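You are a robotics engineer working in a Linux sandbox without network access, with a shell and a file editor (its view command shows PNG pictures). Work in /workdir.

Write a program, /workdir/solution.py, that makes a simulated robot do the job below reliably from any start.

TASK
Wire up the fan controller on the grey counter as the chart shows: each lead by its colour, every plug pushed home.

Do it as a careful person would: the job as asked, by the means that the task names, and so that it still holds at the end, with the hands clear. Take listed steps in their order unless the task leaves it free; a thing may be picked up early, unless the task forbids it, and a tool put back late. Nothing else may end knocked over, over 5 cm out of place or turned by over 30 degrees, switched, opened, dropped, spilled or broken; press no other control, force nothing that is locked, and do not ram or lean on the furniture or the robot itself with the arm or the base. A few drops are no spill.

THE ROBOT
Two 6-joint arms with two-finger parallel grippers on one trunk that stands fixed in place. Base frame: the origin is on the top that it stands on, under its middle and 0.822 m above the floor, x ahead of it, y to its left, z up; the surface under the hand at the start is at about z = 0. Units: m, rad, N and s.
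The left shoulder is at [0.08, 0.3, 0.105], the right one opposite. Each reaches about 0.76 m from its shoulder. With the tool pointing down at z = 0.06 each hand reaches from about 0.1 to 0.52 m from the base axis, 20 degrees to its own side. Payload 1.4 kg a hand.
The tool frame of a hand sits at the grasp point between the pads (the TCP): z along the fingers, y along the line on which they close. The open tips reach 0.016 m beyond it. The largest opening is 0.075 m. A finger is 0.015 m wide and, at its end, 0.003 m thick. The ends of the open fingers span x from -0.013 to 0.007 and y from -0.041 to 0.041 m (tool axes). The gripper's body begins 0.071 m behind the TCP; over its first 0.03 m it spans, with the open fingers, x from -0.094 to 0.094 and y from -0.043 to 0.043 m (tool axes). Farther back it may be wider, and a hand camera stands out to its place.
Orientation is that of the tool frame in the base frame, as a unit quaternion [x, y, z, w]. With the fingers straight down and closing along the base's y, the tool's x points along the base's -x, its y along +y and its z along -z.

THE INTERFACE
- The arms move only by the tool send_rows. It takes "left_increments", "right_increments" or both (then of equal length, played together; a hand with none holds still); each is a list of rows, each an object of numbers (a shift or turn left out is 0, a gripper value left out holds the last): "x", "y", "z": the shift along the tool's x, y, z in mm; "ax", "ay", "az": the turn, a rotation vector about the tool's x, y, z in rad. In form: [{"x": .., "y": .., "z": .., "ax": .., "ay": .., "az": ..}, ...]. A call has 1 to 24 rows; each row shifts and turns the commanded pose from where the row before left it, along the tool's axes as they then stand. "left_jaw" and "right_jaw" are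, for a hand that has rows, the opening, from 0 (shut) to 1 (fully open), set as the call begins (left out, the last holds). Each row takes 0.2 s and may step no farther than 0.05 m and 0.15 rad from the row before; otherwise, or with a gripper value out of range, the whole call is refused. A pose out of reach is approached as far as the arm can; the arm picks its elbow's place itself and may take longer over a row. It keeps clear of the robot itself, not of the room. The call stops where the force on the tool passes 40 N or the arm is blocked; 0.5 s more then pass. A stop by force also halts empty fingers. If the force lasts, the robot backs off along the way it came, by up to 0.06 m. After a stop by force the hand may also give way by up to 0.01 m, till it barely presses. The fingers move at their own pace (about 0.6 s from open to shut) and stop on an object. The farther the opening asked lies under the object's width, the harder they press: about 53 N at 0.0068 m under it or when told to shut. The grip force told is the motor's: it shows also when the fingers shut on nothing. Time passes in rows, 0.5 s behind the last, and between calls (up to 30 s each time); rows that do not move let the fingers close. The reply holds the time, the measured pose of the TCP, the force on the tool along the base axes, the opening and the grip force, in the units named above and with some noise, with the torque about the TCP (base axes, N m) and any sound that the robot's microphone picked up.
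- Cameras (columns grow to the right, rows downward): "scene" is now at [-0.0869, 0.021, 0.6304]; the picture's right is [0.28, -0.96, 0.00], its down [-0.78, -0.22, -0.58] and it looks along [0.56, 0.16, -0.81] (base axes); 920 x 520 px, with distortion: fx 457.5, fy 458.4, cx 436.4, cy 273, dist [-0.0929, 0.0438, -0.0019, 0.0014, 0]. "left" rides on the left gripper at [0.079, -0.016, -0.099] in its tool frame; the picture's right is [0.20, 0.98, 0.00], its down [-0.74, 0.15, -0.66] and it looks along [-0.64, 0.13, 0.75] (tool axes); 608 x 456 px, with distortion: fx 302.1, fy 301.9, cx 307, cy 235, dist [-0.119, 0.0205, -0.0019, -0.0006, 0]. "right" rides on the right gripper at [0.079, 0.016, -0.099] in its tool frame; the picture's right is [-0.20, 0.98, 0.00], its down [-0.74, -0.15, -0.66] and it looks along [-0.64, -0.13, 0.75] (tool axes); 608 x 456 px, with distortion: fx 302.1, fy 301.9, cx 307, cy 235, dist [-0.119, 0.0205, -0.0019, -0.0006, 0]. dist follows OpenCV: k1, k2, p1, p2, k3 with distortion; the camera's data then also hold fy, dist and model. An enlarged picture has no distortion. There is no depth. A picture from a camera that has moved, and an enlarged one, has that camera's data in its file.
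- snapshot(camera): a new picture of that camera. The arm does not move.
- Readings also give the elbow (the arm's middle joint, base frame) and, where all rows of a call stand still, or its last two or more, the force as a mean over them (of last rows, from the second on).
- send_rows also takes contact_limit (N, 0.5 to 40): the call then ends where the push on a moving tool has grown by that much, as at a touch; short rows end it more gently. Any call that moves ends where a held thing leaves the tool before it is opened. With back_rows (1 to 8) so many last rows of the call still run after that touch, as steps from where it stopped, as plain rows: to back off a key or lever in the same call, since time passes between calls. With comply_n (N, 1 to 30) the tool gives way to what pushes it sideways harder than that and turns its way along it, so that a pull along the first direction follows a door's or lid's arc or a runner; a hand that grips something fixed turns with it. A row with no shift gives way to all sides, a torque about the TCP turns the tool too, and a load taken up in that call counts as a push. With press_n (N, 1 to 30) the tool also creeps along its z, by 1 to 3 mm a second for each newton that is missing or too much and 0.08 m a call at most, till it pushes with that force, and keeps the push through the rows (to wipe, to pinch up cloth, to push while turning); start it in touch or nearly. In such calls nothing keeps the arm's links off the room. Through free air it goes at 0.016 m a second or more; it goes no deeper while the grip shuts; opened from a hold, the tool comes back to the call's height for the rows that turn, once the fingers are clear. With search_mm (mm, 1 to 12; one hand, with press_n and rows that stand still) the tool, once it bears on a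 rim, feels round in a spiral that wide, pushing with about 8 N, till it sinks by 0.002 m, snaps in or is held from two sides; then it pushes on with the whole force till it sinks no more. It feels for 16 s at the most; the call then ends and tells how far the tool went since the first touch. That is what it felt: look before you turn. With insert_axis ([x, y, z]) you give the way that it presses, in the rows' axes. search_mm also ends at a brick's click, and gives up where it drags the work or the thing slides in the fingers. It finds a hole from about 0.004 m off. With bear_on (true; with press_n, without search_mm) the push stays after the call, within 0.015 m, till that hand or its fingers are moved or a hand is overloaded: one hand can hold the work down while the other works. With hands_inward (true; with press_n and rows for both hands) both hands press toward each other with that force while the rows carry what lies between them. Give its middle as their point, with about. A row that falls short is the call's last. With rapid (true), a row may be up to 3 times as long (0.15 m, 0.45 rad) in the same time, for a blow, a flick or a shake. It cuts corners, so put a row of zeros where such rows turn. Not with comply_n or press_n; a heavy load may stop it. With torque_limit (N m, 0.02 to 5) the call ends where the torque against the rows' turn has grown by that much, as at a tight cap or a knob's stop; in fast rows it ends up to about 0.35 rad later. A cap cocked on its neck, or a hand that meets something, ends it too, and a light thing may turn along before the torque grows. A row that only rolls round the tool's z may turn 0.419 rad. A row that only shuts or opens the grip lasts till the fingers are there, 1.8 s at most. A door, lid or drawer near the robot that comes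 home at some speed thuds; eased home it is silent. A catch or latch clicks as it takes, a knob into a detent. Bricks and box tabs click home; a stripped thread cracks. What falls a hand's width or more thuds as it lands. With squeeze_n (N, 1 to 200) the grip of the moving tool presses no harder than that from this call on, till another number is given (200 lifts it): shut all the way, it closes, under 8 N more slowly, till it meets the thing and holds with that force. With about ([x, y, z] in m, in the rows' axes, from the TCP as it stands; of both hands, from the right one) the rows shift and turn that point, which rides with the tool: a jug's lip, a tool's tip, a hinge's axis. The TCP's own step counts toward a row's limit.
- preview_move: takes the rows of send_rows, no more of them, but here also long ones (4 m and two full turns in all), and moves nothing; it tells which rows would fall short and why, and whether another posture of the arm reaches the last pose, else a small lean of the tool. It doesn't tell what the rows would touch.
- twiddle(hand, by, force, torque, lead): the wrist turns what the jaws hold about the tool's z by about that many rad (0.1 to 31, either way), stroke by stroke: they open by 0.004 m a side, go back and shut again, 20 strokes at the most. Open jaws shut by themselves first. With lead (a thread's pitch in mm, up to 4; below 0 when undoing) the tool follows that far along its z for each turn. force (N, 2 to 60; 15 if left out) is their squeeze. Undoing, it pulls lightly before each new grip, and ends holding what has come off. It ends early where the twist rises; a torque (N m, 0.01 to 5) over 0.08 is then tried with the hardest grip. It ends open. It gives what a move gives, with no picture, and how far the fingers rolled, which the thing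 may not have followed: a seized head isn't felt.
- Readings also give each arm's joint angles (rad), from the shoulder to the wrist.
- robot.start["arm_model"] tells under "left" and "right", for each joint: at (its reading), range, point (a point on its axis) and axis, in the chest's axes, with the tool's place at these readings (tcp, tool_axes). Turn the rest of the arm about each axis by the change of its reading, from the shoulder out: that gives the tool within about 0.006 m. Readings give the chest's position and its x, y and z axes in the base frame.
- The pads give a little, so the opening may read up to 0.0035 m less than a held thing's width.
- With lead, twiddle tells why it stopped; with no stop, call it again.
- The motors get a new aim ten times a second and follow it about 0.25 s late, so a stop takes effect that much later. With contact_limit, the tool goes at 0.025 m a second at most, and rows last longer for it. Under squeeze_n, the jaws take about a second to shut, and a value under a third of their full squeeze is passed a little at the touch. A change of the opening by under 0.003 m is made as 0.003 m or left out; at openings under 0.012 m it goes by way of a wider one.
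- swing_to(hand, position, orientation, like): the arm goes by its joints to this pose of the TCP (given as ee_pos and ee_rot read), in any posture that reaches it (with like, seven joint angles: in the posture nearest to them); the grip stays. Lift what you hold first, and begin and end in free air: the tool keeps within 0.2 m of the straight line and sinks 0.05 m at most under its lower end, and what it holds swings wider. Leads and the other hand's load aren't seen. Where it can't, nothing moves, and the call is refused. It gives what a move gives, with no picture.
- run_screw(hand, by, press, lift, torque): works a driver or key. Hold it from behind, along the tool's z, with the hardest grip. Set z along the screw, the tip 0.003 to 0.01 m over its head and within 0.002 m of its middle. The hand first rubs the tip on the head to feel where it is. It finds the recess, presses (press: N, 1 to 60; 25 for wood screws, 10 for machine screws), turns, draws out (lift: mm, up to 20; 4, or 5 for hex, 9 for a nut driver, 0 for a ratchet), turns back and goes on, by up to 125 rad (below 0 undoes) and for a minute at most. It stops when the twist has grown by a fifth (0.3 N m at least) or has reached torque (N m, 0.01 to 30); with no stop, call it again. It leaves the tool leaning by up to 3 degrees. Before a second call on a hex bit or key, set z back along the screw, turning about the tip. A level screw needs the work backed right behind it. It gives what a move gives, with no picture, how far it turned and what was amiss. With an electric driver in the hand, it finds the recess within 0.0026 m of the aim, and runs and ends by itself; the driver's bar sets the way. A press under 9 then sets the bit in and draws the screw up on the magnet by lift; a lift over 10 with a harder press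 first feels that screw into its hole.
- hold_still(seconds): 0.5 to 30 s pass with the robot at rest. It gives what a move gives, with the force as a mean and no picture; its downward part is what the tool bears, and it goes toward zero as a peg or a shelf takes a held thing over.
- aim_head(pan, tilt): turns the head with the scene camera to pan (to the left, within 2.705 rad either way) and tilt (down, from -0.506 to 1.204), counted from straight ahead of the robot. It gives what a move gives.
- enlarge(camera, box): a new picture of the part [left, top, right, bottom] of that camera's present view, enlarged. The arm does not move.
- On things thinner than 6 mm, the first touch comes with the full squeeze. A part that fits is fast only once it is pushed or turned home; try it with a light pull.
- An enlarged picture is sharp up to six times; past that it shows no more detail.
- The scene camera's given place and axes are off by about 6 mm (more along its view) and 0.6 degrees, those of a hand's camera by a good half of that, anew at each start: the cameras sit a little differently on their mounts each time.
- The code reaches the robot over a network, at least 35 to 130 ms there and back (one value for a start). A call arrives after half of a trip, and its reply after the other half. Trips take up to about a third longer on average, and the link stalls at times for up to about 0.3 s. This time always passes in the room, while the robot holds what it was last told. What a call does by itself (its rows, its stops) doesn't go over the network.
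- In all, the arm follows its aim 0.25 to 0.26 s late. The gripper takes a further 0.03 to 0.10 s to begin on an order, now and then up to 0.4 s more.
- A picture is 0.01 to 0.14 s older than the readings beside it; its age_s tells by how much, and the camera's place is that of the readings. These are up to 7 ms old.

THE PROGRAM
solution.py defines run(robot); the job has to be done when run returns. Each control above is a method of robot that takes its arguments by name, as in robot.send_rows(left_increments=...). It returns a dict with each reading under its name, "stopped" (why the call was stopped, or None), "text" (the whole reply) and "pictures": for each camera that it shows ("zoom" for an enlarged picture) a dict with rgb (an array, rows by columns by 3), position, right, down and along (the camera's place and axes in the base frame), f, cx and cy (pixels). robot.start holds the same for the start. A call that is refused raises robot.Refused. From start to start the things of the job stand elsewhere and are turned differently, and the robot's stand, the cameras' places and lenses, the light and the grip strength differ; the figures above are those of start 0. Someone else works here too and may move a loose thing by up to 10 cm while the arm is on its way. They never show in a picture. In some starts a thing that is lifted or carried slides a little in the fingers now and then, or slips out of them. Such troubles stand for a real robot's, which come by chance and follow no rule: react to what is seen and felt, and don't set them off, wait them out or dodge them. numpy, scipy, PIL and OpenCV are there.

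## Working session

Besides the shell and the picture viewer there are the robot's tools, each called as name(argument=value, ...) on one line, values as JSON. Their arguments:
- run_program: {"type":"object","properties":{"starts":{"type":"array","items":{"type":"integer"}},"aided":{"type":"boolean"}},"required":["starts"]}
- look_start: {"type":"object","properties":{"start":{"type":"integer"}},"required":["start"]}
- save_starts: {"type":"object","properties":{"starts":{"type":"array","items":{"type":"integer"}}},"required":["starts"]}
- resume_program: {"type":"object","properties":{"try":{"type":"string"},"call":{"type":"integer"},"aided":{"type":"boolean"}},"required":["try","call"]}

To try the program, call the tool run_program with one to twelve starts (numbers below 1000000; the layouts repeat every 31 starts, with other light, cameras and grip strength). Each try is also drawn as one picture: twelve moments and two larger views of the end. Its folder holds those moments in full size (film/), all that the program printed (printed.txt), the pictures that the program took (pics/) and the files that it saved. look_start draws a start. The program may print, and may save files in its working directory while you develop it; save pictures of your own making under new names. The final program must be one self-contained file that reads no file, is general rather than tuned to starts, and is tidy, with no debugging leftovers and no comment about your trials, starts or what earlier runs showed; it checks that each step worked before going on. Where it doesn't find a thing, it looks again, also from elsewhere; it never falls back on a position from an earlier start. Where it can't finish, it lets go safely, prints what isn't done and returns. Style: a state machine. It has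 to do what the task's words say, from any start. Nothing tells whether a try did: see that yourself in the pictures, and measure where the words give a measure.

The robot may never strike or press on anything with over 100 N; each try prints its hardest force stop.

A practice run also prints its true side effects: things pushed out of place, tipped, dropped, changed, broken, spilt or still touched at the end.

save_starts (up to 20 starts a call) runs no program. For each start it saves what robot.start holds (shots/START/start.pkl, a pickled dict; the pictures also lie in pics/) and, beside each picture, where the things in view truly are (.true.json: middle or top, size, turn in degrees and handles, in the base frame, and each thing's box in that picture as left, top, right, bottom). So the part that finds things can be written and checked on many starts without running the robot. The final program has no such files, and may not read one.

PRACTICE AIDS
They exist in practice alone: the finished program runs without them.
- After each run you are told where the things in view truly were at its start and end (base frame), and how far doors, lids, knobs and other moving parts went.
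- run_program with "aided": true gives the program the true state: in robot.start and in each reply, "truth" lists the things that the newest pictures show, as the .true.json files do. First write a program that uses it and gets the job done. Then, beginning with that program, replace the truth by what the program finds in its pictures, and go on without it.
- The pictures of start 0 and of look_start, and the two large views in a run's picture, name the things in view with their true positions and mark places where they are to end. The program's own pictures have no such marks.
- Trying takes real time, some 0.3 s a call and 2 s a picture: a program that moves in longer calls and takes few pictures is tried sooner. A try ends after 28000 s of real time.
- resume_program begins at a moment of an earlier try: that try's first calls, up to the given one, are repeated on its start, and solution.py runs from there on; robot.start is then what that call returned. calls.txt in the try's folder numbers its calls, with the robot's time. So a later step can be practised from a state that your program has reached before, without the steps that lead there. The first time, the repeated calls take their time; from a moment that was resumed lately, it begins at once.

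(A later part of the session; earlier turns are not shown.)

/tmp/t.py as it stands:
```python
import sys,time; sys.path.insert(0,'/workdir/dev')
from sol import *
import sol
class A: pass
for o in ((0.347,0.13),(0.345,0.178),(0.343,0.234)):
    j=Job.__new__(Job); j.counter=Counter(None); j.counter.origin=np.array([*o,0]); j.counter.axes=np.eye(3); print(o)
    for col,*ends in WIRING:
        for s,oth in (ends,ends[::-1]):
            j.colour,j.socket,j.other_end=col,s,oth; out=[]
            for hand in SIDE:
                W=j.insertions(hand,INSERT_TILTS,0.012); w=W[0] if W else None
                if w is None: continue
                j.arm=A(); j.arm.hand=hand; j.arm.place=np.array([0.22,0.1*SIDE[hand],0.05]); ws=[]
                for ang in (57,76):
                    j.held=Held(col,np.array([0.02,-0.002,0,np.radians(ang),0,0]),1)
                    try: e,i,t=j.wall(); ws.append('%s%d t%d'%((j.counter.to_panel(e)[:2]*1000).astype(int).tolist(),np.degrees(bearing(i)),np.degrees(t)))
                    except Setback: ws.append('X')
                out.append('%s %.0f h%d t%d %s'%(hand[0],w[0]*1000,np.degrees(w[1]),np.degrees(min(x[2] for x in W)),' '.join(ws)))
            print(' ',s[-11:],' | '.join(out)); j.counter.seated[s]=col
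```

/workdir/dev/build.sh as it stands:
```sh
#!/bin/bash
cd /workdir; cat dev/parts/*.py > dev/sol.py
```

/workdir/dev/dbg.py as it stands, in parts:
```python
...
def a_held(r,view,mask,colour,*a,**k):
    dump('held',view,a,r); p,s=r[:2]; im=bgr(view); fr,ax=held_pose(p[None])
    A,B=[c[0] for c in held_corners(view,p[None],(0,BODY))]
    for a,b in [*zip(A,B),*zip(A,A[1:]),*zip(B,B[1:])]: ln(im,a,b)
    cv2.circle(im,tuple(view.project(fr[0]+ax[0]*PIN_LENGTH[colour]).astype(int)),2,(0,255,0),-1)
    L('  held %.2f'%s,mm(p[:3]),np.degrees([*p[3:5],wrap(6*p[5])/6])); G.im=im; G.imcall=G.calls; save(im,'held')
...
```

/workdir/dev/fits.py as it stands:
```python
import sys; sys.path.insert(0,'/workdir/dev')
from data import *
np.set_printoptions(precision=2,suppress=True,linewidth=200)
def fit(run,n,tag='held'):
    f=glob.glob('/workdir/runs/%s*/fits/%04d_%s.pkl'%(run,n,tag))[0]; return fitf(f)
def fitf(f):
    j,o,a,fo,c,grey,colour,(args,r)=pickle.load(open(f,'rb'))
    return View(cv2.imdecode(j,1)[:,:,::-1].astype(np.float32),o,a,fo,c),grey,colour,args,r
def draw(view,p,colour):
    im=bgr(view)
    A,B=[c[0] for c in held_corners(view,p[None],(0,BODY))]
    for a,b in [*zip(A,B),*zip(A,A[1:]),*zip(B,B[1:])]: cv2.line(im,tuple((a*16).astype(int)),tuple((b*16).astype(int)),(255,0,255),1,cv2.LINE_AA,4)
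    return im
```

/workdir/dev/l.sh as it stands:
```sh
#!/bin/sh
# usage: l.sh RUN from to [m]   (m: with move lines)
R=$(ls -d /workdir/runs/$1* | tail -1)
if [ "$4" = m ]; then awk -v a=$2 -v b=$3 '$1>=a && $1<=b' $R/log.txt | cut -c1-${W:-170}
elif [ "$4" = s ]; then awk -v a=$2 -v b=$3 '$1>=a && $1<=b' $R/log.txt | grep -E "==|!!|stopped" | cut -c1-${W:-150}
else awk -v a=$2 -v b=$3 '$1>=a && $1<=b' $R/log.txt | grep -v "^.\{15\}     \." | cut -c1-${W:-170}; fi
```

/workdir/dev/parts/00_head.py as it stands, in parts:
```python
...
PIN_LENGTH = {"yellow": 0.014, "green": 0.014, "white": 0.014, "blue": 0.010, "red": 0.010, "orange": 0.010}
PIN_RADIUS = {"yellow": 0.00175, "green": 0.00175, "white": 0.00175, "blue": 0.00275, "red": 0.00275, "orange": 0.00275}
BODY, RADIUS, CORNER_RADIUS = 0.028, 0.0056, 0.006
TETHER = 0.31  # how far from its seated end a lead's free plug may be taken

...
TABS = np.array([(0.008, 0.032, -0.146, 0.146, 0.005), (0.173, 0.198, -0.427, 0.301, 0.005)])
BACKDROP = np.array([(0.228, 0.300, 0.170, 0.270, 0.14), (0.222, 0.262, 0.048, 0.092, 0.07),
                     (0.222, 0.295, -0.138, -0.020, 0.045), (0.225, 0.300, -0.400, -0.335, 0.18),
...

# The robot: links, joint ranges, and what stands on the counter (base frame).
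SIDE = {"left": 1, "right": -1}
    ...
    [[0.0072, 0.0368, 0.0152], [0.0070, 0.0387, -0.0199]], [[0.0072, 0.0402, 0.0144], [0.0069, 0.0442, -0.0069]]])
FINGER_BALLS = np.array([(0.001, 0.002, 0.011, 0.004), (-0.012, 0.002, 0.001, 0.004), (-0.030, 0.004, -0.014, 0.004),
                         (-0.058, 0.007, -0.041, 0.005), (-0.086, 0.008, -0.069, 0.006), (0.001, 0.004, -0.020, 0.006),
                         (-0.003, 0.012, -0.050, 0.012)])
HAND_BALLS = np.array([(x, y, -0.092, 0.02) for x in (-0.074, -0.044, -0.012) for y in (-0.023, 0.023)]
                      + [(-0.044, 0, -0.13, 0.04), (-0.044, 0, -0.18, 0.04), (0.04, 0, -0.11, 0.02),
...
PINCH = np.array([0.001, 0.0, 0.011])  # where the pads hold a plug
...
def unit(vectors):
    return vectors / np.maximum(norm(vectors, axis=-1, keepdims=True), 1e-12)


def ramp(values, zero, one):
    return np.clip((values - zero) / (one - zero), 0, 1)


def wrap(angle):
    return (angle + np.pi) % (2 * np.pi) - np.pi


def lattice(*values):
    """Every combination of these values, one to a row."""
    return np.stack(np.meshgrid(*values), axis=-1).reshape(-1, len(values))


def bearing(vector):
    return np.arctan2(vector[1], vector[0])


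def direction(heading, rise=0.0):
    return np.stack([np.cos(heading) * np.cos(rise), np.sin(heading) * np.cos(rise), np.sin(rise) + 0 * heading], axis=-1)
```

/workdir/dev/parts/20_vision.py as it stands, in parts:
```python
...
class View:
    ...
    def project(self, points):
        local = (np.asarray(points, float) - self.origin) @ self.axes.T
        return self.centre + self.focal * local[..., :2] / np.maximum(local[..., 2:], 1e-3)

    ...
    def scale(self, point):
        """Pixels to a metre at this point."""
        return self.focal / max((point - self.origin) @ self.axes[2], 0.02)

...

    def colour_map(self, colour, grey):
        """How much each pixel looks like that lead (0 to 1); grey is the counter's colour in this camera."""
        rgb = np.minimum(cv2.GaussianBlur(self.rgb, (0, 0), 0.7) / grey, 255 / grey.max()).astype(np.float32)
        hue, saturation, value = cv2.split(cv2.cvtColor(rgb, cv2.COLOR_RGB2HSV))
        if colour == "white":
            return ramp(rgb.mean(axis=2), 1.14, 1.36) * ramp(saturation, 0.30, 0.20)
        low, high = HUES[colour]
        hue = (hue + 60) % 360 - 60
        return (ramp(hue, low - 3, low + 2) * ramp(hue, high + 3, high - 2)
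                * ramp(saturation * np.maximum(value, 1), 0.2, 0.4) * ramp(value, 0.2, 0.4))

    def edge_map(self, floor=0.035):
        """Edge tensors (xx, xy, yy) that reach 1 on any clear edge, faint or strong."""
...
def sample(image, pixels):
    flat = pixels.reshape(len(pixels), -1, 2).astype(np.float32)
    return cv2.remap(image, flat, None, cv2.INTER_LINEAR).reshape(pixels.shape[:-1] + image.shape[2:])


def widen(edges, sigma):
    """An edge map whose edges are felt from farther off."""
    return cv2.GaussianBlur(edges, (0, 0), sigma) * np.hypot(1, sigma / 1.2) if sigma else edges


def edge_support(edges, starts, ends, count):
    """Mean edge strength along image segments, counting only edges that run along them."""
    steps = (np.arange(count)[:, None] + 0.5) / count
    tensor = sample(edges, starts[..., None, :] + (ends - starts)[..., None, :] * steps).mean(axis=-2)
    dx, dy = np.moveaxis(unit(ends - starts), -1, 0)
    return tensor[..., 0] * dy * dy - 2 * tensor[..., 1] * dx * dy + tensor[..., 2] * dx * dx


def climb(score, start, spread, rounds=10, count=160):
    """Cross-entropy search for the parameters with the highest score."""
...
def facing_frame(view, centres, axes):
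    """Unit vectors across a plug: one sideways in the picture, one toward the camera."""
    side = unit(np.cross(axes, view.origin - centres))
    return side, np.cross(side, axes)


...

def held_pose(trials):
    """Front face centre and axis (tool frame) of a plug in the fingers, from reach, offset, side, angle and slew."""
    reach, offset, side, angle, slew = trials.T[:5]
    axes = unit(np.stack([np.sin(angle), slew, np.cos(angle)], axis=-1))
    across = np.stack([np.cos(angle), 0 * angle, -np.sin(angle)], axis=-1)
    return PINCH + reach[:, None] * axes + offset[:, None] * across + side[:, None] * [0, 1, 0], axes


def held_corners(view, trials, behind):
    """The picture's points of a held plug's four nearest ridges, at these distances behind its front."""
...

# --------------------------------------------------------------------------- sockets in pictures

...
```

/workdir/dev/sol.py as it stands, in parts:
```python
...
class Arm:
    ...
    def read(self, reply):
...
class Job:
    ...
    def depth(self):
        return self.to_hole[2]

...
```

View /workdir/view/m0.png

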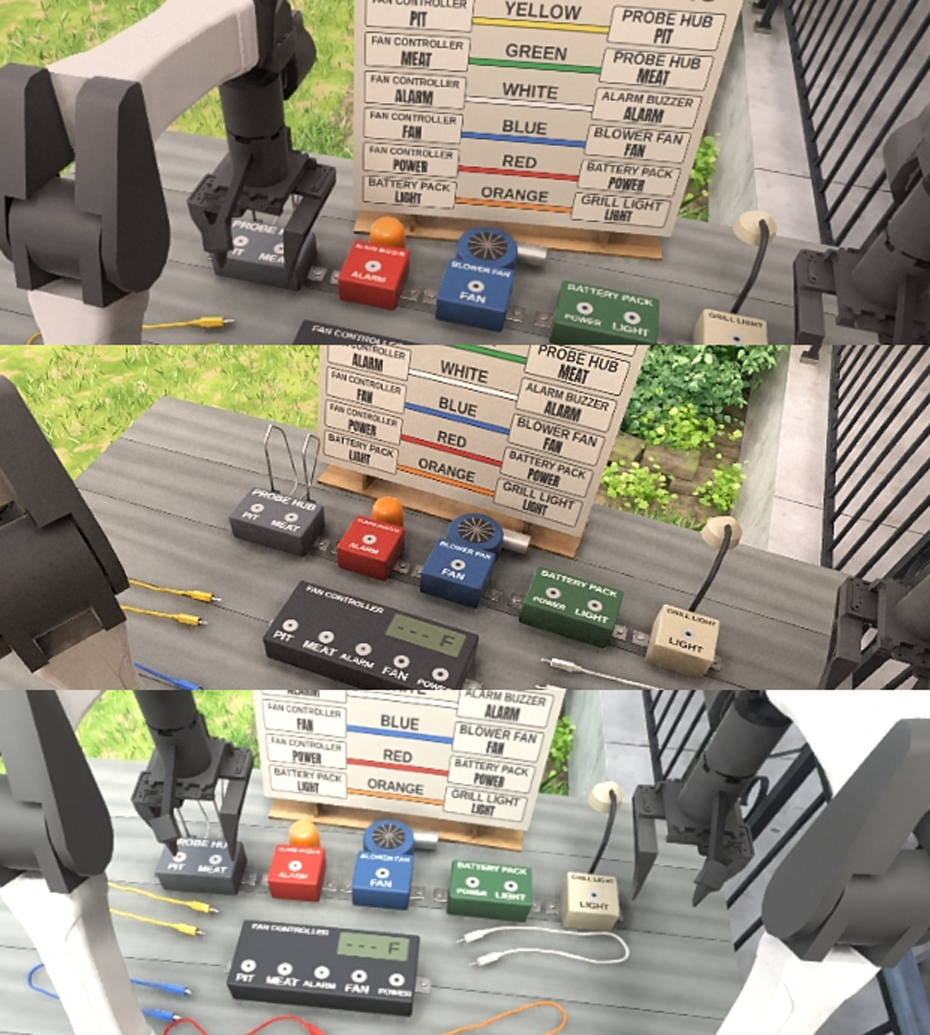

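```bash
cd /workdir && python - <<'E'
h=open('dev/parts/00_head.py').read()
a=h.index("BACKDROP ="); b=h.index("# The robot: links")
h=h[:a]+'''BACKDROP = np.array([(0.230, 0.290, 0.239, 0.259, 0.135), (0.230, 0.290, 0.183, 0.203, 0.135),  # probes
                     (0.222, 0.262, 0.048, 0.092, 0.07), (0.222, 0.295, -0.138, -0.020, 0.045),  # beacon, blower
                     (0.220, 0.290, -0.379, -0.359, 0.14), (0.265, 0.325, -0.397, -0.341, 0.135),  # lamp
                     (0.285, 0.400, -0.300, 0.220, 0.50)])  # chart

'''+h[b:]
a=h.index("FINGER_BALLS ="); b=h.index("HAND_BALLS =")
h=h[:a]+'''FINGER_BALLS = np.vstack([[(0.001, 0.002, 0.011, 0.004), (0.001, 0.004, -0.020, 0.006), (-0.003, 0.012, -0.050, 0.012)],
                          np.linspace((-0.012, 0.002, 0.001, 0.004), (-0.086, 0.008, -0.068, 0.006), 7)])
'''+h[b:]
open('dev/parts/00_head.py','w').write(h)
E
sh dev/build.sh; python /tmp/t.py | grep -E "hub|grill"
```

```text
  hub MEAT l -20 h-177 t17 [75, 102]-180 t23 [75, 102]-180 t40
  hub PIT l -14 h-181 t17 [171, 279]-90 t28 [52, -124]90 t40
  grill LIGHT r -9 h-172 t26 [171, -331]-90 t28 X
  hub MEAT l -18 h-171 t17 [75, 102]-180 t23 [75, 102]-180 t40
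  hub PIT l -13 h-176 t20 [171, 279]-90 t28 [52, 124]-90 t40
  grill LIGHT r -9 h-178 t26 [171, -331]-90 t28 X
  hub MEAT l -17 h-176 t17 [75, 102]-180 t23 [75, 102]-180 t40
  hub PIT l -12 h-181 t20 [52, 123]-90 t23 [52, 123]-90 t40
  grill LIGHT r -7 h-171 t23 X X
```

run_program(starts=[0])

```text
start 0: the program ran to its end; ended at 679 s after 509 calls; force stops 0; side effects: none; picture: runs/036_start0/film.png
truly, at the start (base frame, m): yellow lead middle [0.345, 0.491, 0.002]; yellow plug middle [0.366, 0.359, 0.006], turned -162.0 degrees; yellow plug middle [0.408, 0.373, 0.006], turned 18.0 degrees; green lead middle [0.235, -0.189, 0.002]; green plug middle [0.204, -0.059, 0.006], turned -176.0 degrees; green plug middle [0.248, -0.056, 0.006], turned 4.0 degrees; white lead middle [0.417, -0.247, 0.002]; white plug middle [0.403, -0.115, 0.006], turned 176.0 degrees; white plug middle [0.447, -0.118, 0.006], turned -4.0 degrees; blue lead middle [0.207, 0.465, 0.002]; blue plug middle [0.186, 0.335, 0.006], turned -180.0 degrees; blue plug middle [0.23, 0.336, 0.006], turned -180.0 degrees; red lead middle [0.262, 0.169, 0.002]; red plug middle [0.234, 0.041, 0.006], turned 178.0 degrees; red plug middle [0.278, 0.039, 0.006], turned 143.0 degrees; orange lead middle [0.355, -0.226, 0.002]
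truly, at the end (base frame, m): yellow lead middle [0.345, 0.491, 0.002]; yellow plug middle [0.366, 0.359, 0.006], turned -162.0 degrees; yellow plug middle [0.408, 0.373, 0.006], turned 18.0 degrees; green lead middle [0.235, -0.189, 0.002]; green plug middle [0.204, -0.059, 0.006], turned -176.0 degrees; green plug middle [0.248, -0.056, 0.006], turned 4.0 degrees; white lead middle [0.455, 0.067, 0.085]; white plug middle [0.337, 0.13, 0.052], turned 44.0 degrees; white plug middle [0.395, -0.02, 0.006], turned -70.0 degrees; blue lead middle [0.464, 0.098, 0.06]; blue plug middle [0.52, 0.07, 0.054], turned 131.0 degrees; blue plug middle [0.338, 0.079, 0.055], turned 160.0 degrees; red lead middle [0.288, 0.115, 0.042]; red plug middle [0.336, 0.03, 0.055], turned -108.0 degrees; red plug middle [0.292, 0.001, 0.006], turned -8.0 degrees; orange lead middle [0.355, -0.226, 0.002]
aimed [20. 40.] [ 0.1 -0.1  0. ]
1:1 3:1 5:2 7:7 9:7 11:12 13:12 15:14 17:17 19:14 *21:17 *home controller POWER
red lead, battery POWER: no plug lies where a hand can take it
red lead, battery POWER: no plug lies where a hand can take it
red lead, battery POWER: no plug lies where a hand can take it
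red lead, battery POWER: no plug lies where a hand can take it
red lead, battery POWER: no plug lies where a hand can take it
red lead, battery POWER: no plug lies where a hand can take it
red lead, battery POWER: no plug lies where a hand can take it
red lead, battery POWER: no plug lies where a hand can take it
red lead, battery POWER: no plug lies where a hand can take it
red lead, battery POWER: no plug lies where a hand can take it
red lead, battery POWER: no plug lies where a hand can take it
red lead, battery POWER: no plug lies where a hand can take it
aimed [18. 22.] [ 0.1 -0.   0. ]
1:2 3:4 5:4 7:8 9:10 11:12 13:16 15:11 *17:16 *home controller FAN
aimed [30. 40.] [ 0.2 -0.1  0. ]
1:1 3:0 5:2 7:7 9:6 11:6 13:10 15:12 17:10 19:13 21:12 *23:15 *25:16 *home blower FAN
aimed [33. 28.] [ 0.1 -0.1  0. ]
white lead, controller ALARM: the plug is not properly in the fingers
white lead, controller ALARM: there is no wall to stand the plug up against
aimed [33. 29.] [ 0.1 -0.1  0. ]
1:1 3:1 5:4 7:4 9:2 11:2 13:4 15:6 17:3 19:11 21:9 23:15 25:12 27:14 29:11 *31:16 *home controller ALARM
white lead, buzzer ALARM: the plug is not where it was
white lead, buzzer ALARM: the plug is not where it was
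white lead, buzzer ALARM: the plug is not where it was
white lead, buzzer ALARM: the plug is not where it was
white lead, buzzer ALARM: the plug is not where it was
white lead, buzzer ALARM: the plug is not where it was
white lead, buzzer ALARM: the plug is not where it was
white lead, buzzer ALARM: the plug is not where it was
white lead, buzzer ALARM: the plug is not where it was
white lead, buzzer ALARM: the plug is not where it was
dev stop
calls 509 time 678.5
```

```bash
cd /workdir && sh dev/l.sh 036 0 509 | grep -E "==|!!|plugs|held" | grep -v "== survey" | awk '{k=$4 $5 $6 $7 $8 $9; if(k!=p) print; p=k}' | cut -c1-140 | awk '$1<125 || $1>268' | head -90
```

```text
   0    0    0 == prepare None None 
  20   15   12   plugs red [(1.0, [282.0, 48.0, 6.0], -90, 0), (1.0, [238.0, 49.0, 6.0], -89, 0)]
  20   15   12 == pick red controller POWER left tilt 0 flip 1 (array([250.,  75.,   6.]), -14)
  23   24   15   plugs red [(1.0, [269.0, 38.0, 10.0], -89, 0), (0.9, [228.0, 36.0, 8.0], -90, 0)]
  26   26   16   plugs red [(1.0, [269.0, 38.0, 7.0], -89, 0), (1.0, [226.0, 39.0, 10.0], -90, 0)]
  30   29   18   plugs red [(1.0, [228.0, 40.0, 9.0], -90, 0), (0.98, [273.0, 32.0, 3.0], -78, -15)]
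  32   32   19 == lay_down red controller POWER left
  42   46   30   plugs red [(1.0, [282.0, 48.0, 6.0], -79, 0), (0.86, [257.0, 85.0, 5.0], -36, 0), (0.7, [267.0, 80.0, 11.0], 11, -39)]
  42   46   30 == pick red controller POWER right tilt 14 flip 0 
  45   55   33   plugs red [(1.0, [281.0, 34.0, 14.0], -82, -1), (0.94, [255.0, 68.0, 4.0], -36, -2)]
  48   58   34   plugs red [(1.0, [255.0, 70.0, 5.0], -33, -8), (0.73, [279.0, 40.0, 10.0], -79, -80)]
  52   61   36   plugs red [(0.92, [258.0, 70.0, 4.0], -35, -16), (0.75, [251.0, 73.0, 14.0], 144, -40)]
  55   64   39   held 0.93 [23.1 -3.2 -0.1] [75.8 -0.5 11.1]
  55   64   39 == stand red controller POWER right
  69   88   58   held 1.06 [25.6 -3.8  0.4] [28.4 -0.6 28.9]
  69   88   58 == stand red controller POWER right
  69   88   58 == carry red controller POWER right
  72   93   64   held 0.97 [25.6 -3.8  0.4] [28.4 -0.6 28.9]
  72   93   64 == aim red controller POWER right
  74   96   66   held 1.01 [25.6 -3.8  0.4] [28.4 -0.6 28.9]
  74   96   67 == push red controller POWER right
  78   99   70   held 1.02 [25.7 -5.   0.3] [29.5 -0.4 28.4]
  88  112   82   held 0.97 [26.9 -5.6  0.2] [29.8 -0.5 28.6]
  88  112   82 == release red controller POWER right
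  96  121   90   plugs red [(1.0, [288.0, 37.0, 6.0], -96, -3), (0.95, [348.0, 42.0, 46.0], -172, 8), (0.75, [301.0, 194.0, 40.0], -76, 0)]
  96  121   90 !! Setback no plug lies where a hand can take it
  96  121   90 == recover red battery POWER right
 100  121   92   plugs red [(1.0, [288.0, 37.0, 6.0], -99, -1), (0.94, [348.0, 42.0, 46.0], -172, 8), (0.75, [298.0, 202.0, 42.0], 54, -42)]
 100  121   93 !! Setback no plug lies where a hand can take it
 100  121   93 == recover red battery POWER right
 104  121   95   plugs red [(1.0, [288.0, 37.0, 6.0], -98, -2), (0.95, [348.0, 42.0, 46.0], -172, 8), (0.75, [301.0, 194.0, 40.0], -76, 0)]
 104  121   96 !! Setback no plug lies where a hand can take it
 104  121   96 == recover red battery POWER right
 108  121   98   plugs red [(1.0, [288.0, 37.0, 6.0], -98, -2), (0.95, [348.0, 42.0, 46.0], -172, 8), (0.75, [298.0, 202.0, 42.0], 58, -41)]
 108  121   99 !! Setback no plug lies where a hand can take it
 108  121   99 == recover red battery POWER right
 112  121  101   plugs red [(1.0, [288.0, 37.0, 6.0], -98, -2), (0.94, [348.0, 42.0, 46.0], -172, 8), (0.75, [298.0, 202.0, 42.0], 51, -44)]
 112  121  101 !! Setback no plug lies where a hand can take it
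 112  121  101 == recover red battery POWER right
 116  121  104   plugs red [(1.0, [288.0, 37.0, 6.0], -99, -1), (0.94, [348.0, 42.0, 46.0], -172, 8), (0.75, [298.0, 202.0, 41.0], 59, -41)]
 116  121  105 !! Setback no plug lies where a hand can take it
 116  121  105 == recover red battery POWER right
 120  121  107   plugs red [(1.0, [288.0, 37.0, 5.0], -98, -2), (0.95, [348.0, 42.0, 46.0], -172, 9), (0.75, [298.0, 202.0, 42.0], 58, -41)]
 120  121  108 !! Setback no plug lies where a hand can take it
 120  121  108 == recover red battery POWER right
 124  121  110   plugs red [(1.0, [288.0, 37.0, 6.0], -99, -1), (0.95, [348.0, 42.0, 46.0], -172, 8), (0.75, [298.0, 202.0, 42.0], 58, -41)]
 124  121  111 !! Setback no plug lies where a hand can take it
 124  121  111 == recover red battery POWER right
 280  318  271   held 0.54 [17.7 -3.7  0.2] [32.  -0.   8.3]
 280  318  271   held 0.54 [17.8 -3.9  0.2] [32.2 -0.1  8.4]
 280  318  271 == stand white controller ALARM right
 280  318  271 == carry white controller ALARM right
 283  322  275   held 0.29 [17.7 -3.7  0.2] [32.  -0.   8.3]
 283  322  275 !! Setback the plug is not properly in the fingers
 283  322  275 == recover white controller ALARM right
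 285  327  277 == lay_down white controller ALARM right
 295  340  287   plugs white [(0.99, [309.0, -23.0, 6.0], 161, 8), (0.96, [423.0, -23.0, 3.0], -155, 0), (0.73, [72.0, 409.0, 7.0], -109, 13
 295  340  287 == pick white controller ALARM right tilt 14 flip 0 
 298  348  289   plugs white [(0.99, [298.0, -35.0, 2.0], 163, -11), (0.53, [363.0, -6.0, 1.0], 12, -65)]
 301  350  290   plugs white [(0.97, [299.0, -36.0, -1.0], 162, -3), (0.52, [362.0, -11.0, -3.0], -7, -59)]
 305  354  291   plugs white [(0.98, [298.0, -34.0, 11.0], 155, 20)]
 308  357  293   held 0.86 [22.7 -0.4  0.2] [ 72.    0.4 -27.2]
 308  357  293   held 0.93 [22.  -1.9 -0.1] [ 62.6   0.6 -27.7]
 308  357  293 == stand white controller ALARM right
 308  357  293 !! Setback there is no wall to stand the plug up against
 308  357  293 == recover white controller ALARM right
 310  360  295 == lay_down white controller ALARM right
 320  373  303   plugs white [(0.98, [301.0, -23.0, 6.0], 162, 11), (0.85, [419.0, -22.0, 6.0], -110, -60), (0.73, [74.0, 413.0, 7.0], -110,
 320  373  303 == pick white controller ALARM right tilt 24 flip 0 
 323  381  305   plugs white [(0.96, [288.0, -34.0, 7.0], 166, -30), (0.58, [361.0, -12.0, 11.0], 2, -59)]
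 326  383  306   plugs white [(0.91, [286.0, -33.0, 6.0], 163, -64)]
 330  386  307   plugs white [(0.96, [291.0, -35.0, 14.0], 162, 1)]
 334  390  309   plugs white [(0.98, [290.0, -34.0, 14.0], 163, -2)]
 337  393  311   held 0.95 [19.3  0.   0.1] [ 62.8   0.2 -27.8]
 337  393  311 == stand white controller ALARM right
 350  413  323   held 0.61 [17.9  0.3  0.4] [ 30.4  -0.  -28.6]
 350  413  323   held 0.63 [17.5  1.5  0.5] [ 26.6  -0.4 -28.5]
 350  413  323 == stand white controller ALARM right
 350  413  323 == carry white controller ALARM right
 353  418  327   held 0.38 [18.4  0.   0.4] [ 28.6   0.2 -27.8]
 353  418  327   held 0.39 [18.4  0.6  0.5] [ 26.   -0.3 -27.3]
 353  418  327 == aim white controller ALARM right
 355  421  329   held 0.66 [17.9  0.6  0.1] [28.4  0.1 28.3]
 355  421  330   held 0.66 [17.9  0.8  0.1] [28.1  0.1 28.3]
 357  423  331   held 0.71 [17.8  1.1  0.5] [ 27.5  -0.4 -28.4]
 357  423  332   held 0.71 [17.6  1.4  0.5] [ 27.2  -0.4 -28.4]
 359  425  333   held 0.67 [17.8  1.1  0.5] [ 27.5  -0.4 -28.4]
 361  427  335   held 0.66 [17.8  1.1  0.5] [ 27.5  -0.4 -28.4]
 363  429  337   held 0.65 [17.8  1.1  0.5] [ 27.5  -0.4 -28.4]
 365  431  340   held 0.67 [17.8  1.1  0.5] [ 27.5  -0.4 -28.4]
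```

```bash
cd /workdir && ls runs/036_start0/dbg | grep -E "scene|release" | tr '\n' ' ' | cut -c1-900; python - <<'E'
import cv2,numpy as np,glob
fs=sorted(glob.glob('/workdir/runs/036_start0/dbg/*scene.jpg'))
a=cv2.imread([f for f in fs if '0096' in f][0]); b=cv2.imread(fs[-1])
cv2.imwrite('/workdir/view/m0.png',np.vstack([a[50:650,450:1650],b[0:650,450:1650]]))
E
sh dev/l.sh 036 395 430 m | cut -c1-150 | tail -22
```

```text
0020_scene.jpg 0042_scene.jpg 0091_after_release.jpg 0096_scene.jpg 0100_scene.jpg 0104_scene.jpg 0108_scene.jpg 0112_scene.jpg 0116_scene.jpg 0120_scene.jpg 0124_scene.jpg 0128_scene.jpg 0132_scene.jpg 0136_scene.jpg 0140_scene.jpg 0144_scene.jpg 0193_after_release.jpg 0198_scene.jpg 0250_after_release.jpg 0255_scene.jpg 0295_scene.jpg 0320_scene.jpg 0387_after_release.jpg 0393_scene.jpg 0404_scene.jpg 0415_scene.jpg 0429_scene.jpg 0440_scene.jpg 0451_scene.jpg 0462_scene.jpg 0473_scene.jpg 0484_scene.jpg 0495_scene.jpg 0509_scene.jpg 
 409  499  374      . send_ l 5  p [400.7 -20.5 103.2] F [-1.4  1.9 -1.7] w 24.0 
 409  499  374 == survey white buzzer ALARM left
 410  505  375      . send_ l 24  p [350.7 497.  258.1] F [0.3 0.6 1.5] w 24.0 
 411  508  376      . send_ l 10  p [172.8 579.3 264. ] F [0.2 1.1 2. ] w 24.0 
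 415  508  378   plugs white [(0.83, [403.0, -7.0, 11.0], -153, -36), (0.76, [74.0, 414.0, 6.0], -110, 0), (0.67, [144.0, 388.0, 6.0], -115, 0)]
 415  508  378 == pick white buzzer ALARM left tilt 14 flip 1 (array([175., 100.,   6.]), -120)
 416  514  379      . send_ l 24 {'left_jaw': 0.32} p [472.8 173.1 256.9] F [-0.3  0.2 -1.1] w 24.0 
 417  518  380      . send_ l 15 {'left_jaw': 0.32} p [393.5 -18.3  72. ] F [-0.8  0.5  0.4] w 24.0 
 418  518  381   plugs white [(0.7, [395.0, -19.0, 9.0], -157, -6)]
 419  518  381      . send_ l 1  p [390.3 -17.   67.3] F [ 1.6 -1.4  0. ] w 24.0 
 420  520  381      . send_ l 3  p [392.7 -21.4  46.6] F [0.4 0.1 0.6] w 24.0 
 421  520  381   plugs white []
 421  520  381 !! Setback the plug is not where it was
 421  520  381 == recover white buzzer ALARM left
 422  521  382      . send_ l 4 {'squeeze_n': 200, 'left_jaw': 0.32} p [393.2 -22.5  46.6] F [ 0.8 -0.2 -0.4] w 24.0 
 423  522  382      . send_ l 4  p [394.8 -24.7  80.9] F [ 0.1 -0.1 -0.3] w 24.0 
 423  522  382 == survey white buzzer ALARM left
 424  528  383      . send_ l 24  p [354.9 498.4 256.7] F [0.1 0.4 0.7] w 24.0 
 425  530  384      . send_ l 10  p [174.9 584.8 265.8] F [-0.2  1.1  0.2] w 24.0 
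 429  530  386   plugs white [(0.83, [403.0, -7.0, 11.0], -154, -33), (0.77, [74.0, 413.0, 6.0], -110, 0), (0.68, [143.0, 386.0, 8.0], -114, 0)]
 429  530  387 == pick white buzzer ALARM left tilt 14 flip 1 (array([175., 150.,   6.]), -165)
 430  537  388      . send_ l 24 {'left_jaw': 0.32} p [474.7 173.5 257.4] F [-0.3  0.3  0.8] w 24.0 
```

View /workdir/view/m0.png

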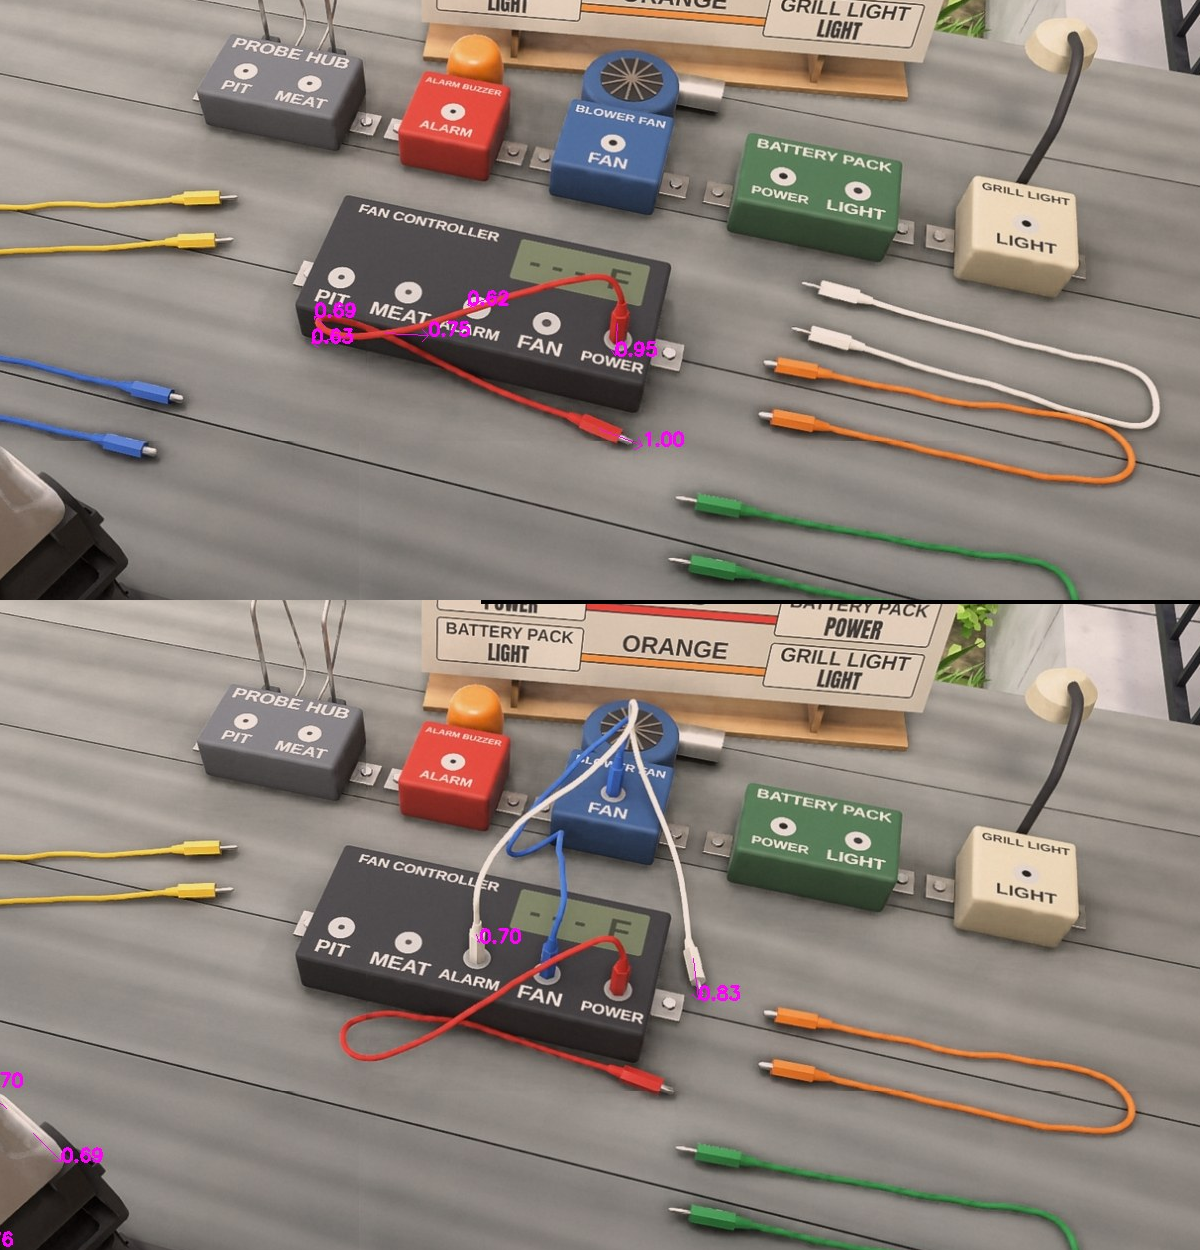

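```bash
cd /workdir && python - <<'E'
import cv2,numpy as np,glob
d='/workdir/runs/036_start0/dbg/'
fs=['0396_find','0418_find','0421_find','0305_find','0308_held','0280_held','0283_held','0353_held','0365_held']
ims=[]
for f in fs:
    im=cv2.resize(cv2.imread(d+f+'.jpg'),(520,390),interpolation=cv2.INTER_AREA); cv2.putText(im,f,(5,20),0,0.6,(255,0,255),2); ims.append(im)
cv2.imwrite('/workdir/view/m0.png',np.vstack([np.hstack(ims[i:i+3]) for i in (0,3,6)]))
E
```

```text
(no output)
```

View /workdir/view/m0.png

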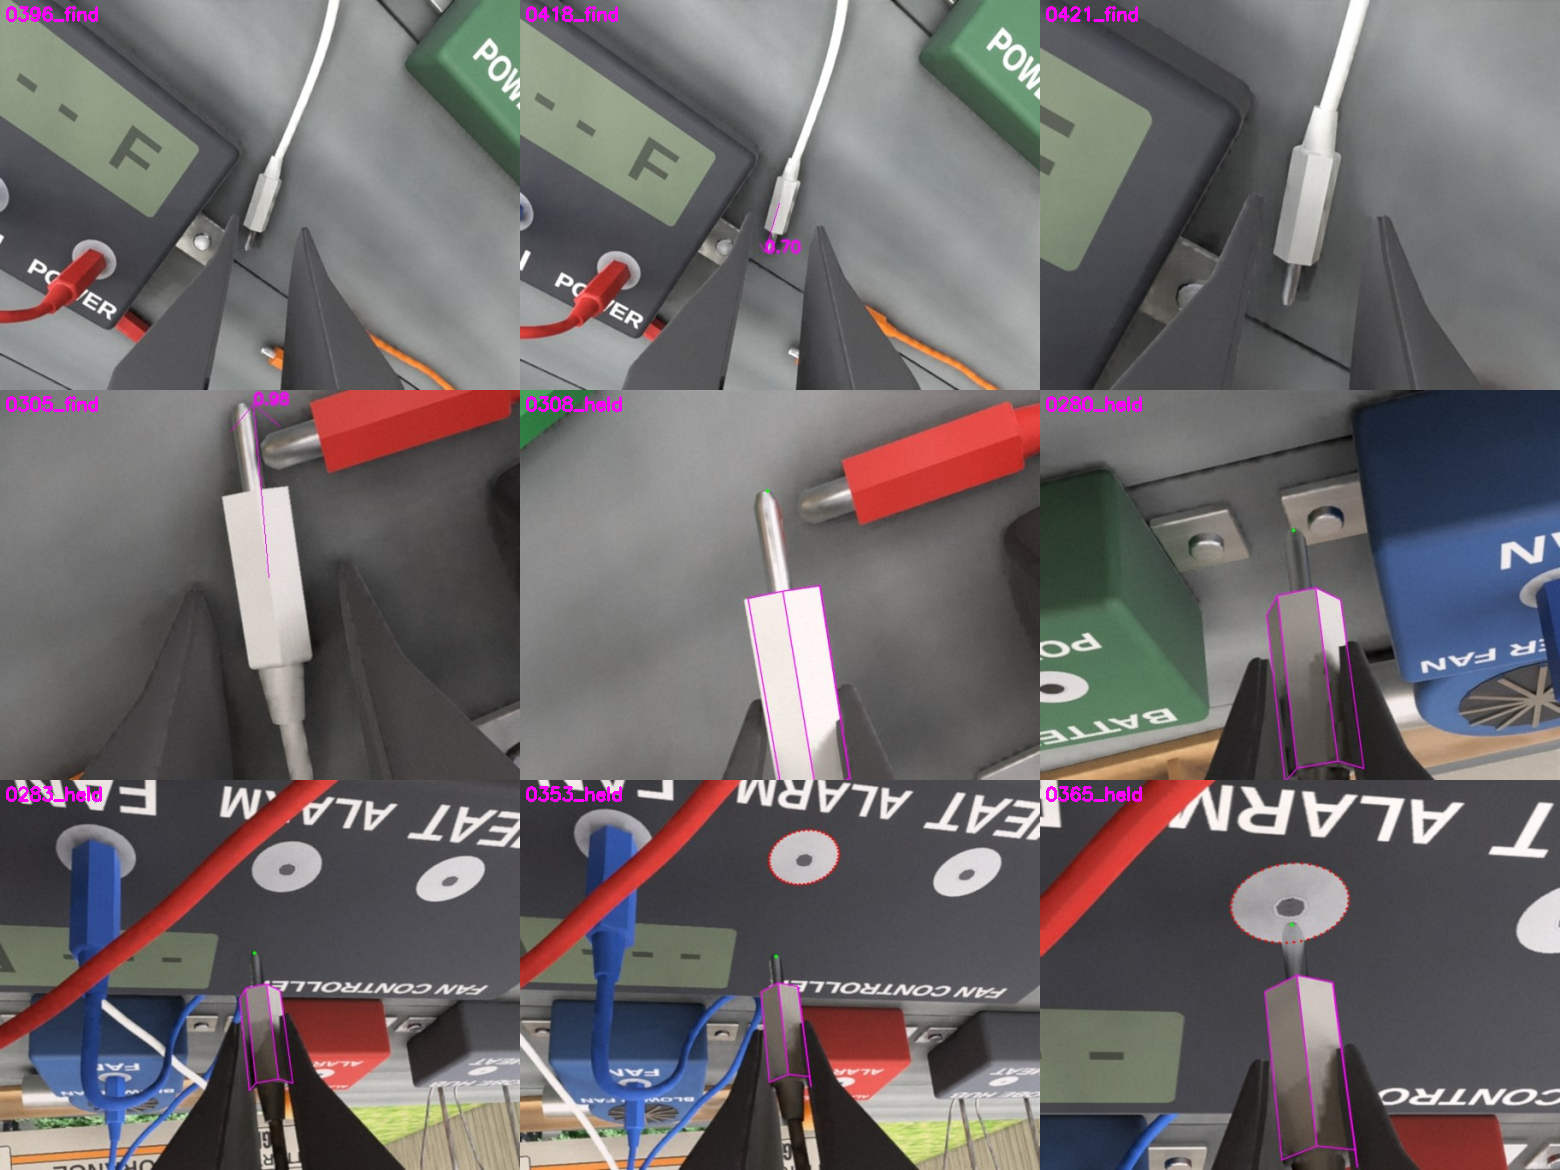

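```bash
cd /workdir
python - <<'E'
v=open('dev/parts/20_vision.py').read()
a=v.index("def held_pose(trials):"); b=v.index("# --------------------------------------------------------------------------- sockets in pictures")
v=v[:a]+'''def ridge_points(view, fronts, axes, rolls, behind):
    """The picture's points of a plug's four nearest ridges, at these distances behind its front."""
    side, toward = facing_frame(view, fronts, axes)
    turns = (wrap(6 * rolls[:, None]) / 6 + np.arange(4) * np.pi / 3)[..., None]
    corners = fronts[:, None] + CORNER_RADIUS * (np.cos(turns) * side[:, None] + np.sin(turns) * toward[:, None])
    return [view.project(corners - length * axes[:, None]) for length in behind]


def plug_edges(view, edges, colour, fronts, axes, rolls, bare):
    """How well a plug's sides (so far as they are bare), ridges, ends, pin and boot lie on edges, and none on its faces."""
    front, near, farther, middle, back = ridge_points(view, fronts, axes, rolls, (0, 0.002, 0.0035, bare * BODY, BODY))
    sideways = facing_frame(view, fronts, axes)[0][:, None] * [[1], [-1]]
    root, tip, heel, tail = (view.project((fronts + along * axes)[:, None] + radius * sideways) for along, radius in (
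        (0.3 * PIN_LENGTH[colour], PIN_RADIUS[colour]), (PIN_LENGTH[colour] - 0.002, PIN_RADIUS[colour]), *BOOT))

    def lengthwise(starts, ends):
        return edge_support(edges, starts, ends, 10).mean(axis=1)

    def crosswise(corners):
        return np.average(edge_support(edges, corners[:, :3], corners[:, 1:], 6), axis=1,
                          weights=norm(np.diff(corners, axis=1), axis=-1) + 1e-6)

    return (2 * lengthwise(front[:, ::3], middle[:, ::3]) + 1.5 * lengthwise(front[:, 1:3], back[:, 1:3])
            + lengthwise(root, tip) + 2.5 * crosswise(front) + bare * (1.8 * crosswise(back) + lengthwise(heel, tail))
            - 1.2 * np.maximum(crosswise(near), crosswise(farther))) / (7 + 2.8 * bare)


def plug_likeness(view, edges, mask, colour, fronts, axes, rolls, bare, gap=0.0012):
    """How well a plug fits a close picture: its edges, its colour, and how sharply that ends at its sides and front."""
    side, toward = facing_frame(view, fronts, axes)
    slant = np.sign(np.sum(axes * (view.origin - fronts), axis=1))[:, None]
    along, across = np.tile([0.15, 0.45, 0.75], 2) * bare * BODY, np.repeat([1, -1], 3)
    cap = np.array([-0.8, -0.55, 0.55, 0.8])

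    def tint(lengthwise, sideways, depth):
        points = (fronts[:, None] + lengthwise[:, None] * axes[:, None]
                  + sideways[:, None] * side[:, None] + depth[..., None] * toward[:, None])
        return sample(mask, view.project(points)).mean(axis=1)

    bulge = -slant * np.sqrt(1 - cap ** 2) * RADIUS
    sides = tint(-along, across * (RADIUS - gap), 0 * along) - tint(-along, across * (RADIUS + gap), 0 * along)
    front = tint(0 * cap - gap, cap * RADIUS, bulge) - tint(0 * cap + gap, cap * RADIUS, bulge)
    face = tint(-np.array([gap, gap, *along[:3]]), np.array([-0.2, 0.2, 0, 0, 0]) * RADIUS, np.full(5, RADIUS))
    shape = plug_edges(view, edges, colour, fronts, axes, rolls, bare)
    return shape + 0.4 * np.maximum((sides + front) / 2, shape) + 0.4 * (face - 1)


def fit_loose_plug(view, mask, colour, centre, axis, reach, turn, depth_doubt):
    """Centre, axis and score of the plug that lies within reach of centre and within a turn of axis."""
    edges, sight = view.edge_map(), unit(centre - view.origin)
    coarse, wide = (widen(edges, size * view.scale(centre)) for size in (0.001, 0.0005))

    def pose(trials):
        return centre + trials[:, :3] @ [[1, 0, 0], [0, 1, 0], sight], direction(*trials[:, 3:5].T)

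    def likeness(trials, edges):
        centres, axes = pose(trials)
        return plug_likeness(view, edges, mask, colour, centres + BODY / 2 * axes, axes, trials[:, 5], 1)

    def score(trials, edges):
        return (likeness(trials, edges) - 0.02 * (trials[:, 2] / depth_doubt) ** 2 - 0.15 * abs(trials[:, 4])
                - 2 * norm(trials[:, :2], axis=1))

    span = np.arange(-reach, reach, 0.0017)
    grid = lattice(span, span, [0], bearing(axis) + np.arange(-turn, turn + 0.01, 0.15), [0, -0.6], [0.25])
    grid = grid[(norm(grid[:, :2], axis=1) < reach) & (sample(mask, view.project(pose(grid)[0][None]))[0] > 0.3)]
    if not len(grid):
        return centre, axis, 0
    scores = np.concatenate([score(part, coarse) for part in np.array_split(grid, 1 + len(grid) // 4000)])
    fits = []
    for _ in range(4):
        trial = grid[scores.argmax()]
        scores[norm((grid - trial) * [1, 1, 0, 0.01, 0.01, 0], axis=1) < 0.004] = -1
        trial, _ = climb(lambda t: score(t, wide), trial, [0.001, 0.001, depth_doubt, 0.07, 0.2, 0.3], 8, 120)
        fits.append(climb(lambda t: score(t, edges), trial, [0.0003, 0.0003, depth_doubt / 3, 0.015, 0.07, 0.08], 8, 120))
        if fits[-1][1] > 0.85:
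            break
    trial = max(fits, key=lambda fit: fit[1])[0][None]
    return *(part[0] for part in pose(trial)), likeness(trial, edges)[0]


def held_pose(trials):
    """Front face centre and axis (tool frame) of a plug in the fingers, from reach, offset, side, angle and slew."""
    reach, offset, side, angle, slew = trials.T[:5]
    axes = unit(np.stack([np.sin(angle), slew, np.cos(angle)], axis=-1))
    across = np.stack([np.cos(angle), 0 * angle, -np.sin(angle)], axis=-1)
    return PINCH + reach[:, None] * axes + offset[:, None] * across + side[:, None] * [0, 1, 0], axes


def fit_held_plug(view, mask, colour, usual, doubt):
    """Pose parameters of the plug in the fingers (view in the tool frame), and the fit's score.

    The usual pose is kept unless the picture speaks against it.
    """
    edges = view.edge_map()
    wide = widen(edges, 3)

    def likeness(trials, edges):
        return plug_likeness(view, edges, mask, colour, *held_pose(trials), trials[:, 5], 0.4)

    def score(trials, edges):
        return likeness(trials, edges) - 0.02 * (((trials - usual)[:, :5] / doubt) ** 2).sum(axis=1)

    def refine(pose):
        pose, _ = climb(lambda t: score(t, wide), pose, [0.0012, 0.0015, 0.0006, min(doubt[3], 0.1), 0.02, 0.15], 8)
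        return climb(lambda t: score(t, edges), pose, [0.0005, 0.0008, 0.0002, 0.04, 0.01, 0.05], 10)

    fits = [(usual, score(usual[None], edges)[0] + 0.04), refine(usual)]
    if fits[1][1] < 0.9:
        trials = usual + np.random.default_rng(1).standard_normal((8000, 6)) * [*doubt * [1.3, 0.7, 0.7, 1, 0.7], 1]
        fits += [refine(trial) for trial in trials[np.argsort(-score(trials, widen(edges, 5)))[:2]]]
    pose = max(fits, key=lambda fit: fit[1])[0]
    return pose, likeness(pose[None], edges)[0]


'''+v[b:]
v=v.replace('''    def colour_map(self, colour, grey):
        """How much each pixel looks like that lead (0 to 1); grey is the counter's colour in this camera."""''','''    def colour_map(self, colour, grey, shaded=False):
        """How much each pixel looks like that lead (0 to 1); grey is the counter's colour in this camera."""''')
v=v.replace('''            return ramp(rgb.mean(axis=2), 1.14, 1.36) * ramp(saturation, 0.30, 0.20)
''','''            if shaded:
                return ramp(value, 0.15, 0.3) * ramp(saturation, 0.45, 0.3)
            return ramp(rgb.mean(axis=2), 1.14, 1.36) * ramp(saturation, 0.30, 0.20)
''')
open('dev/parts/20_vision.py','w').write(v)
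h=open('dev/parts/00_head.py').read()
h=h.replace("TETHER =","BOOT = [(-0.0295, 0.0038), (-0.037, 0.0029)]  # two places along the boot, from the body's front, and its radii there\nTETHER =")
open('dev/parts/00_head.py','w').write(h)
for f in ('dev/dbg.py','dev/fits.py'):
    s=open(f).read(); s=s.replace("held_corners(view,p[None],(0,BODY))","ridge_points(view,*held_pose(p[None]),p[5:],(0,BODY))"); open(f,'w').write(s)
E
sh dev/build.sh; ls runs/036_start0/pics | head -3; cat runs/036_start0/pics/0421_zoom.json runs/036_start0/pics/421_zoom.json 2>/dev/null | head -c 600; cat dev/rect.py | head -20
```

```text
000_left.json
000_left.png
000_right.json
import numpy as np, cv2, json
from mot import proj
def load(f):
    c={k:(np.array(v) if isinstance(v,list) else v) for k,v in json.load(open(f[:-3]+'json')).items()}
    c['rgb']=cv2.imread(f)[:,:,::-1].copy(); return c
def rect(c,x0,x1,y0,y1,z,res):
    xs=np.arange(x1,x0,-res); ys=np.arange(y1,y0,-res)
    P=np.stack(list(np.meshgrid(xs,ys,indexing='ij'))+[np.full((len(xs),len(ys)),z)],-1)
    u=proj(c,P).astype(np.float32)
    return cv2.remap(c['rgb'],u[...,0],u[...,1],cv2.INTER_LINEAR)
def ray(c,u):
    u=np.asarray(u,float); x=(u[...,0]-c['cx'])/c['f']; y=(u[...,1]-c['cy'])/c.get('fy',c['f'])
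    if 'dist' in c:
        K=np.eye(3); p=cv2.undistortPoints(np.stack([x,y],-1).reshape(-1,1,2),K,np.array(c['dist'],float)).reshape(u.shape); x,y=p[...,0],p[...,1]
    return x[...,None]*c['right']+y[...,None]*c['down']+c['along']
def onz(c,u,z):
    d=ray(c,u); return c['position']+d*((z-c['position'][2])/d[...,2])[...,None]
```

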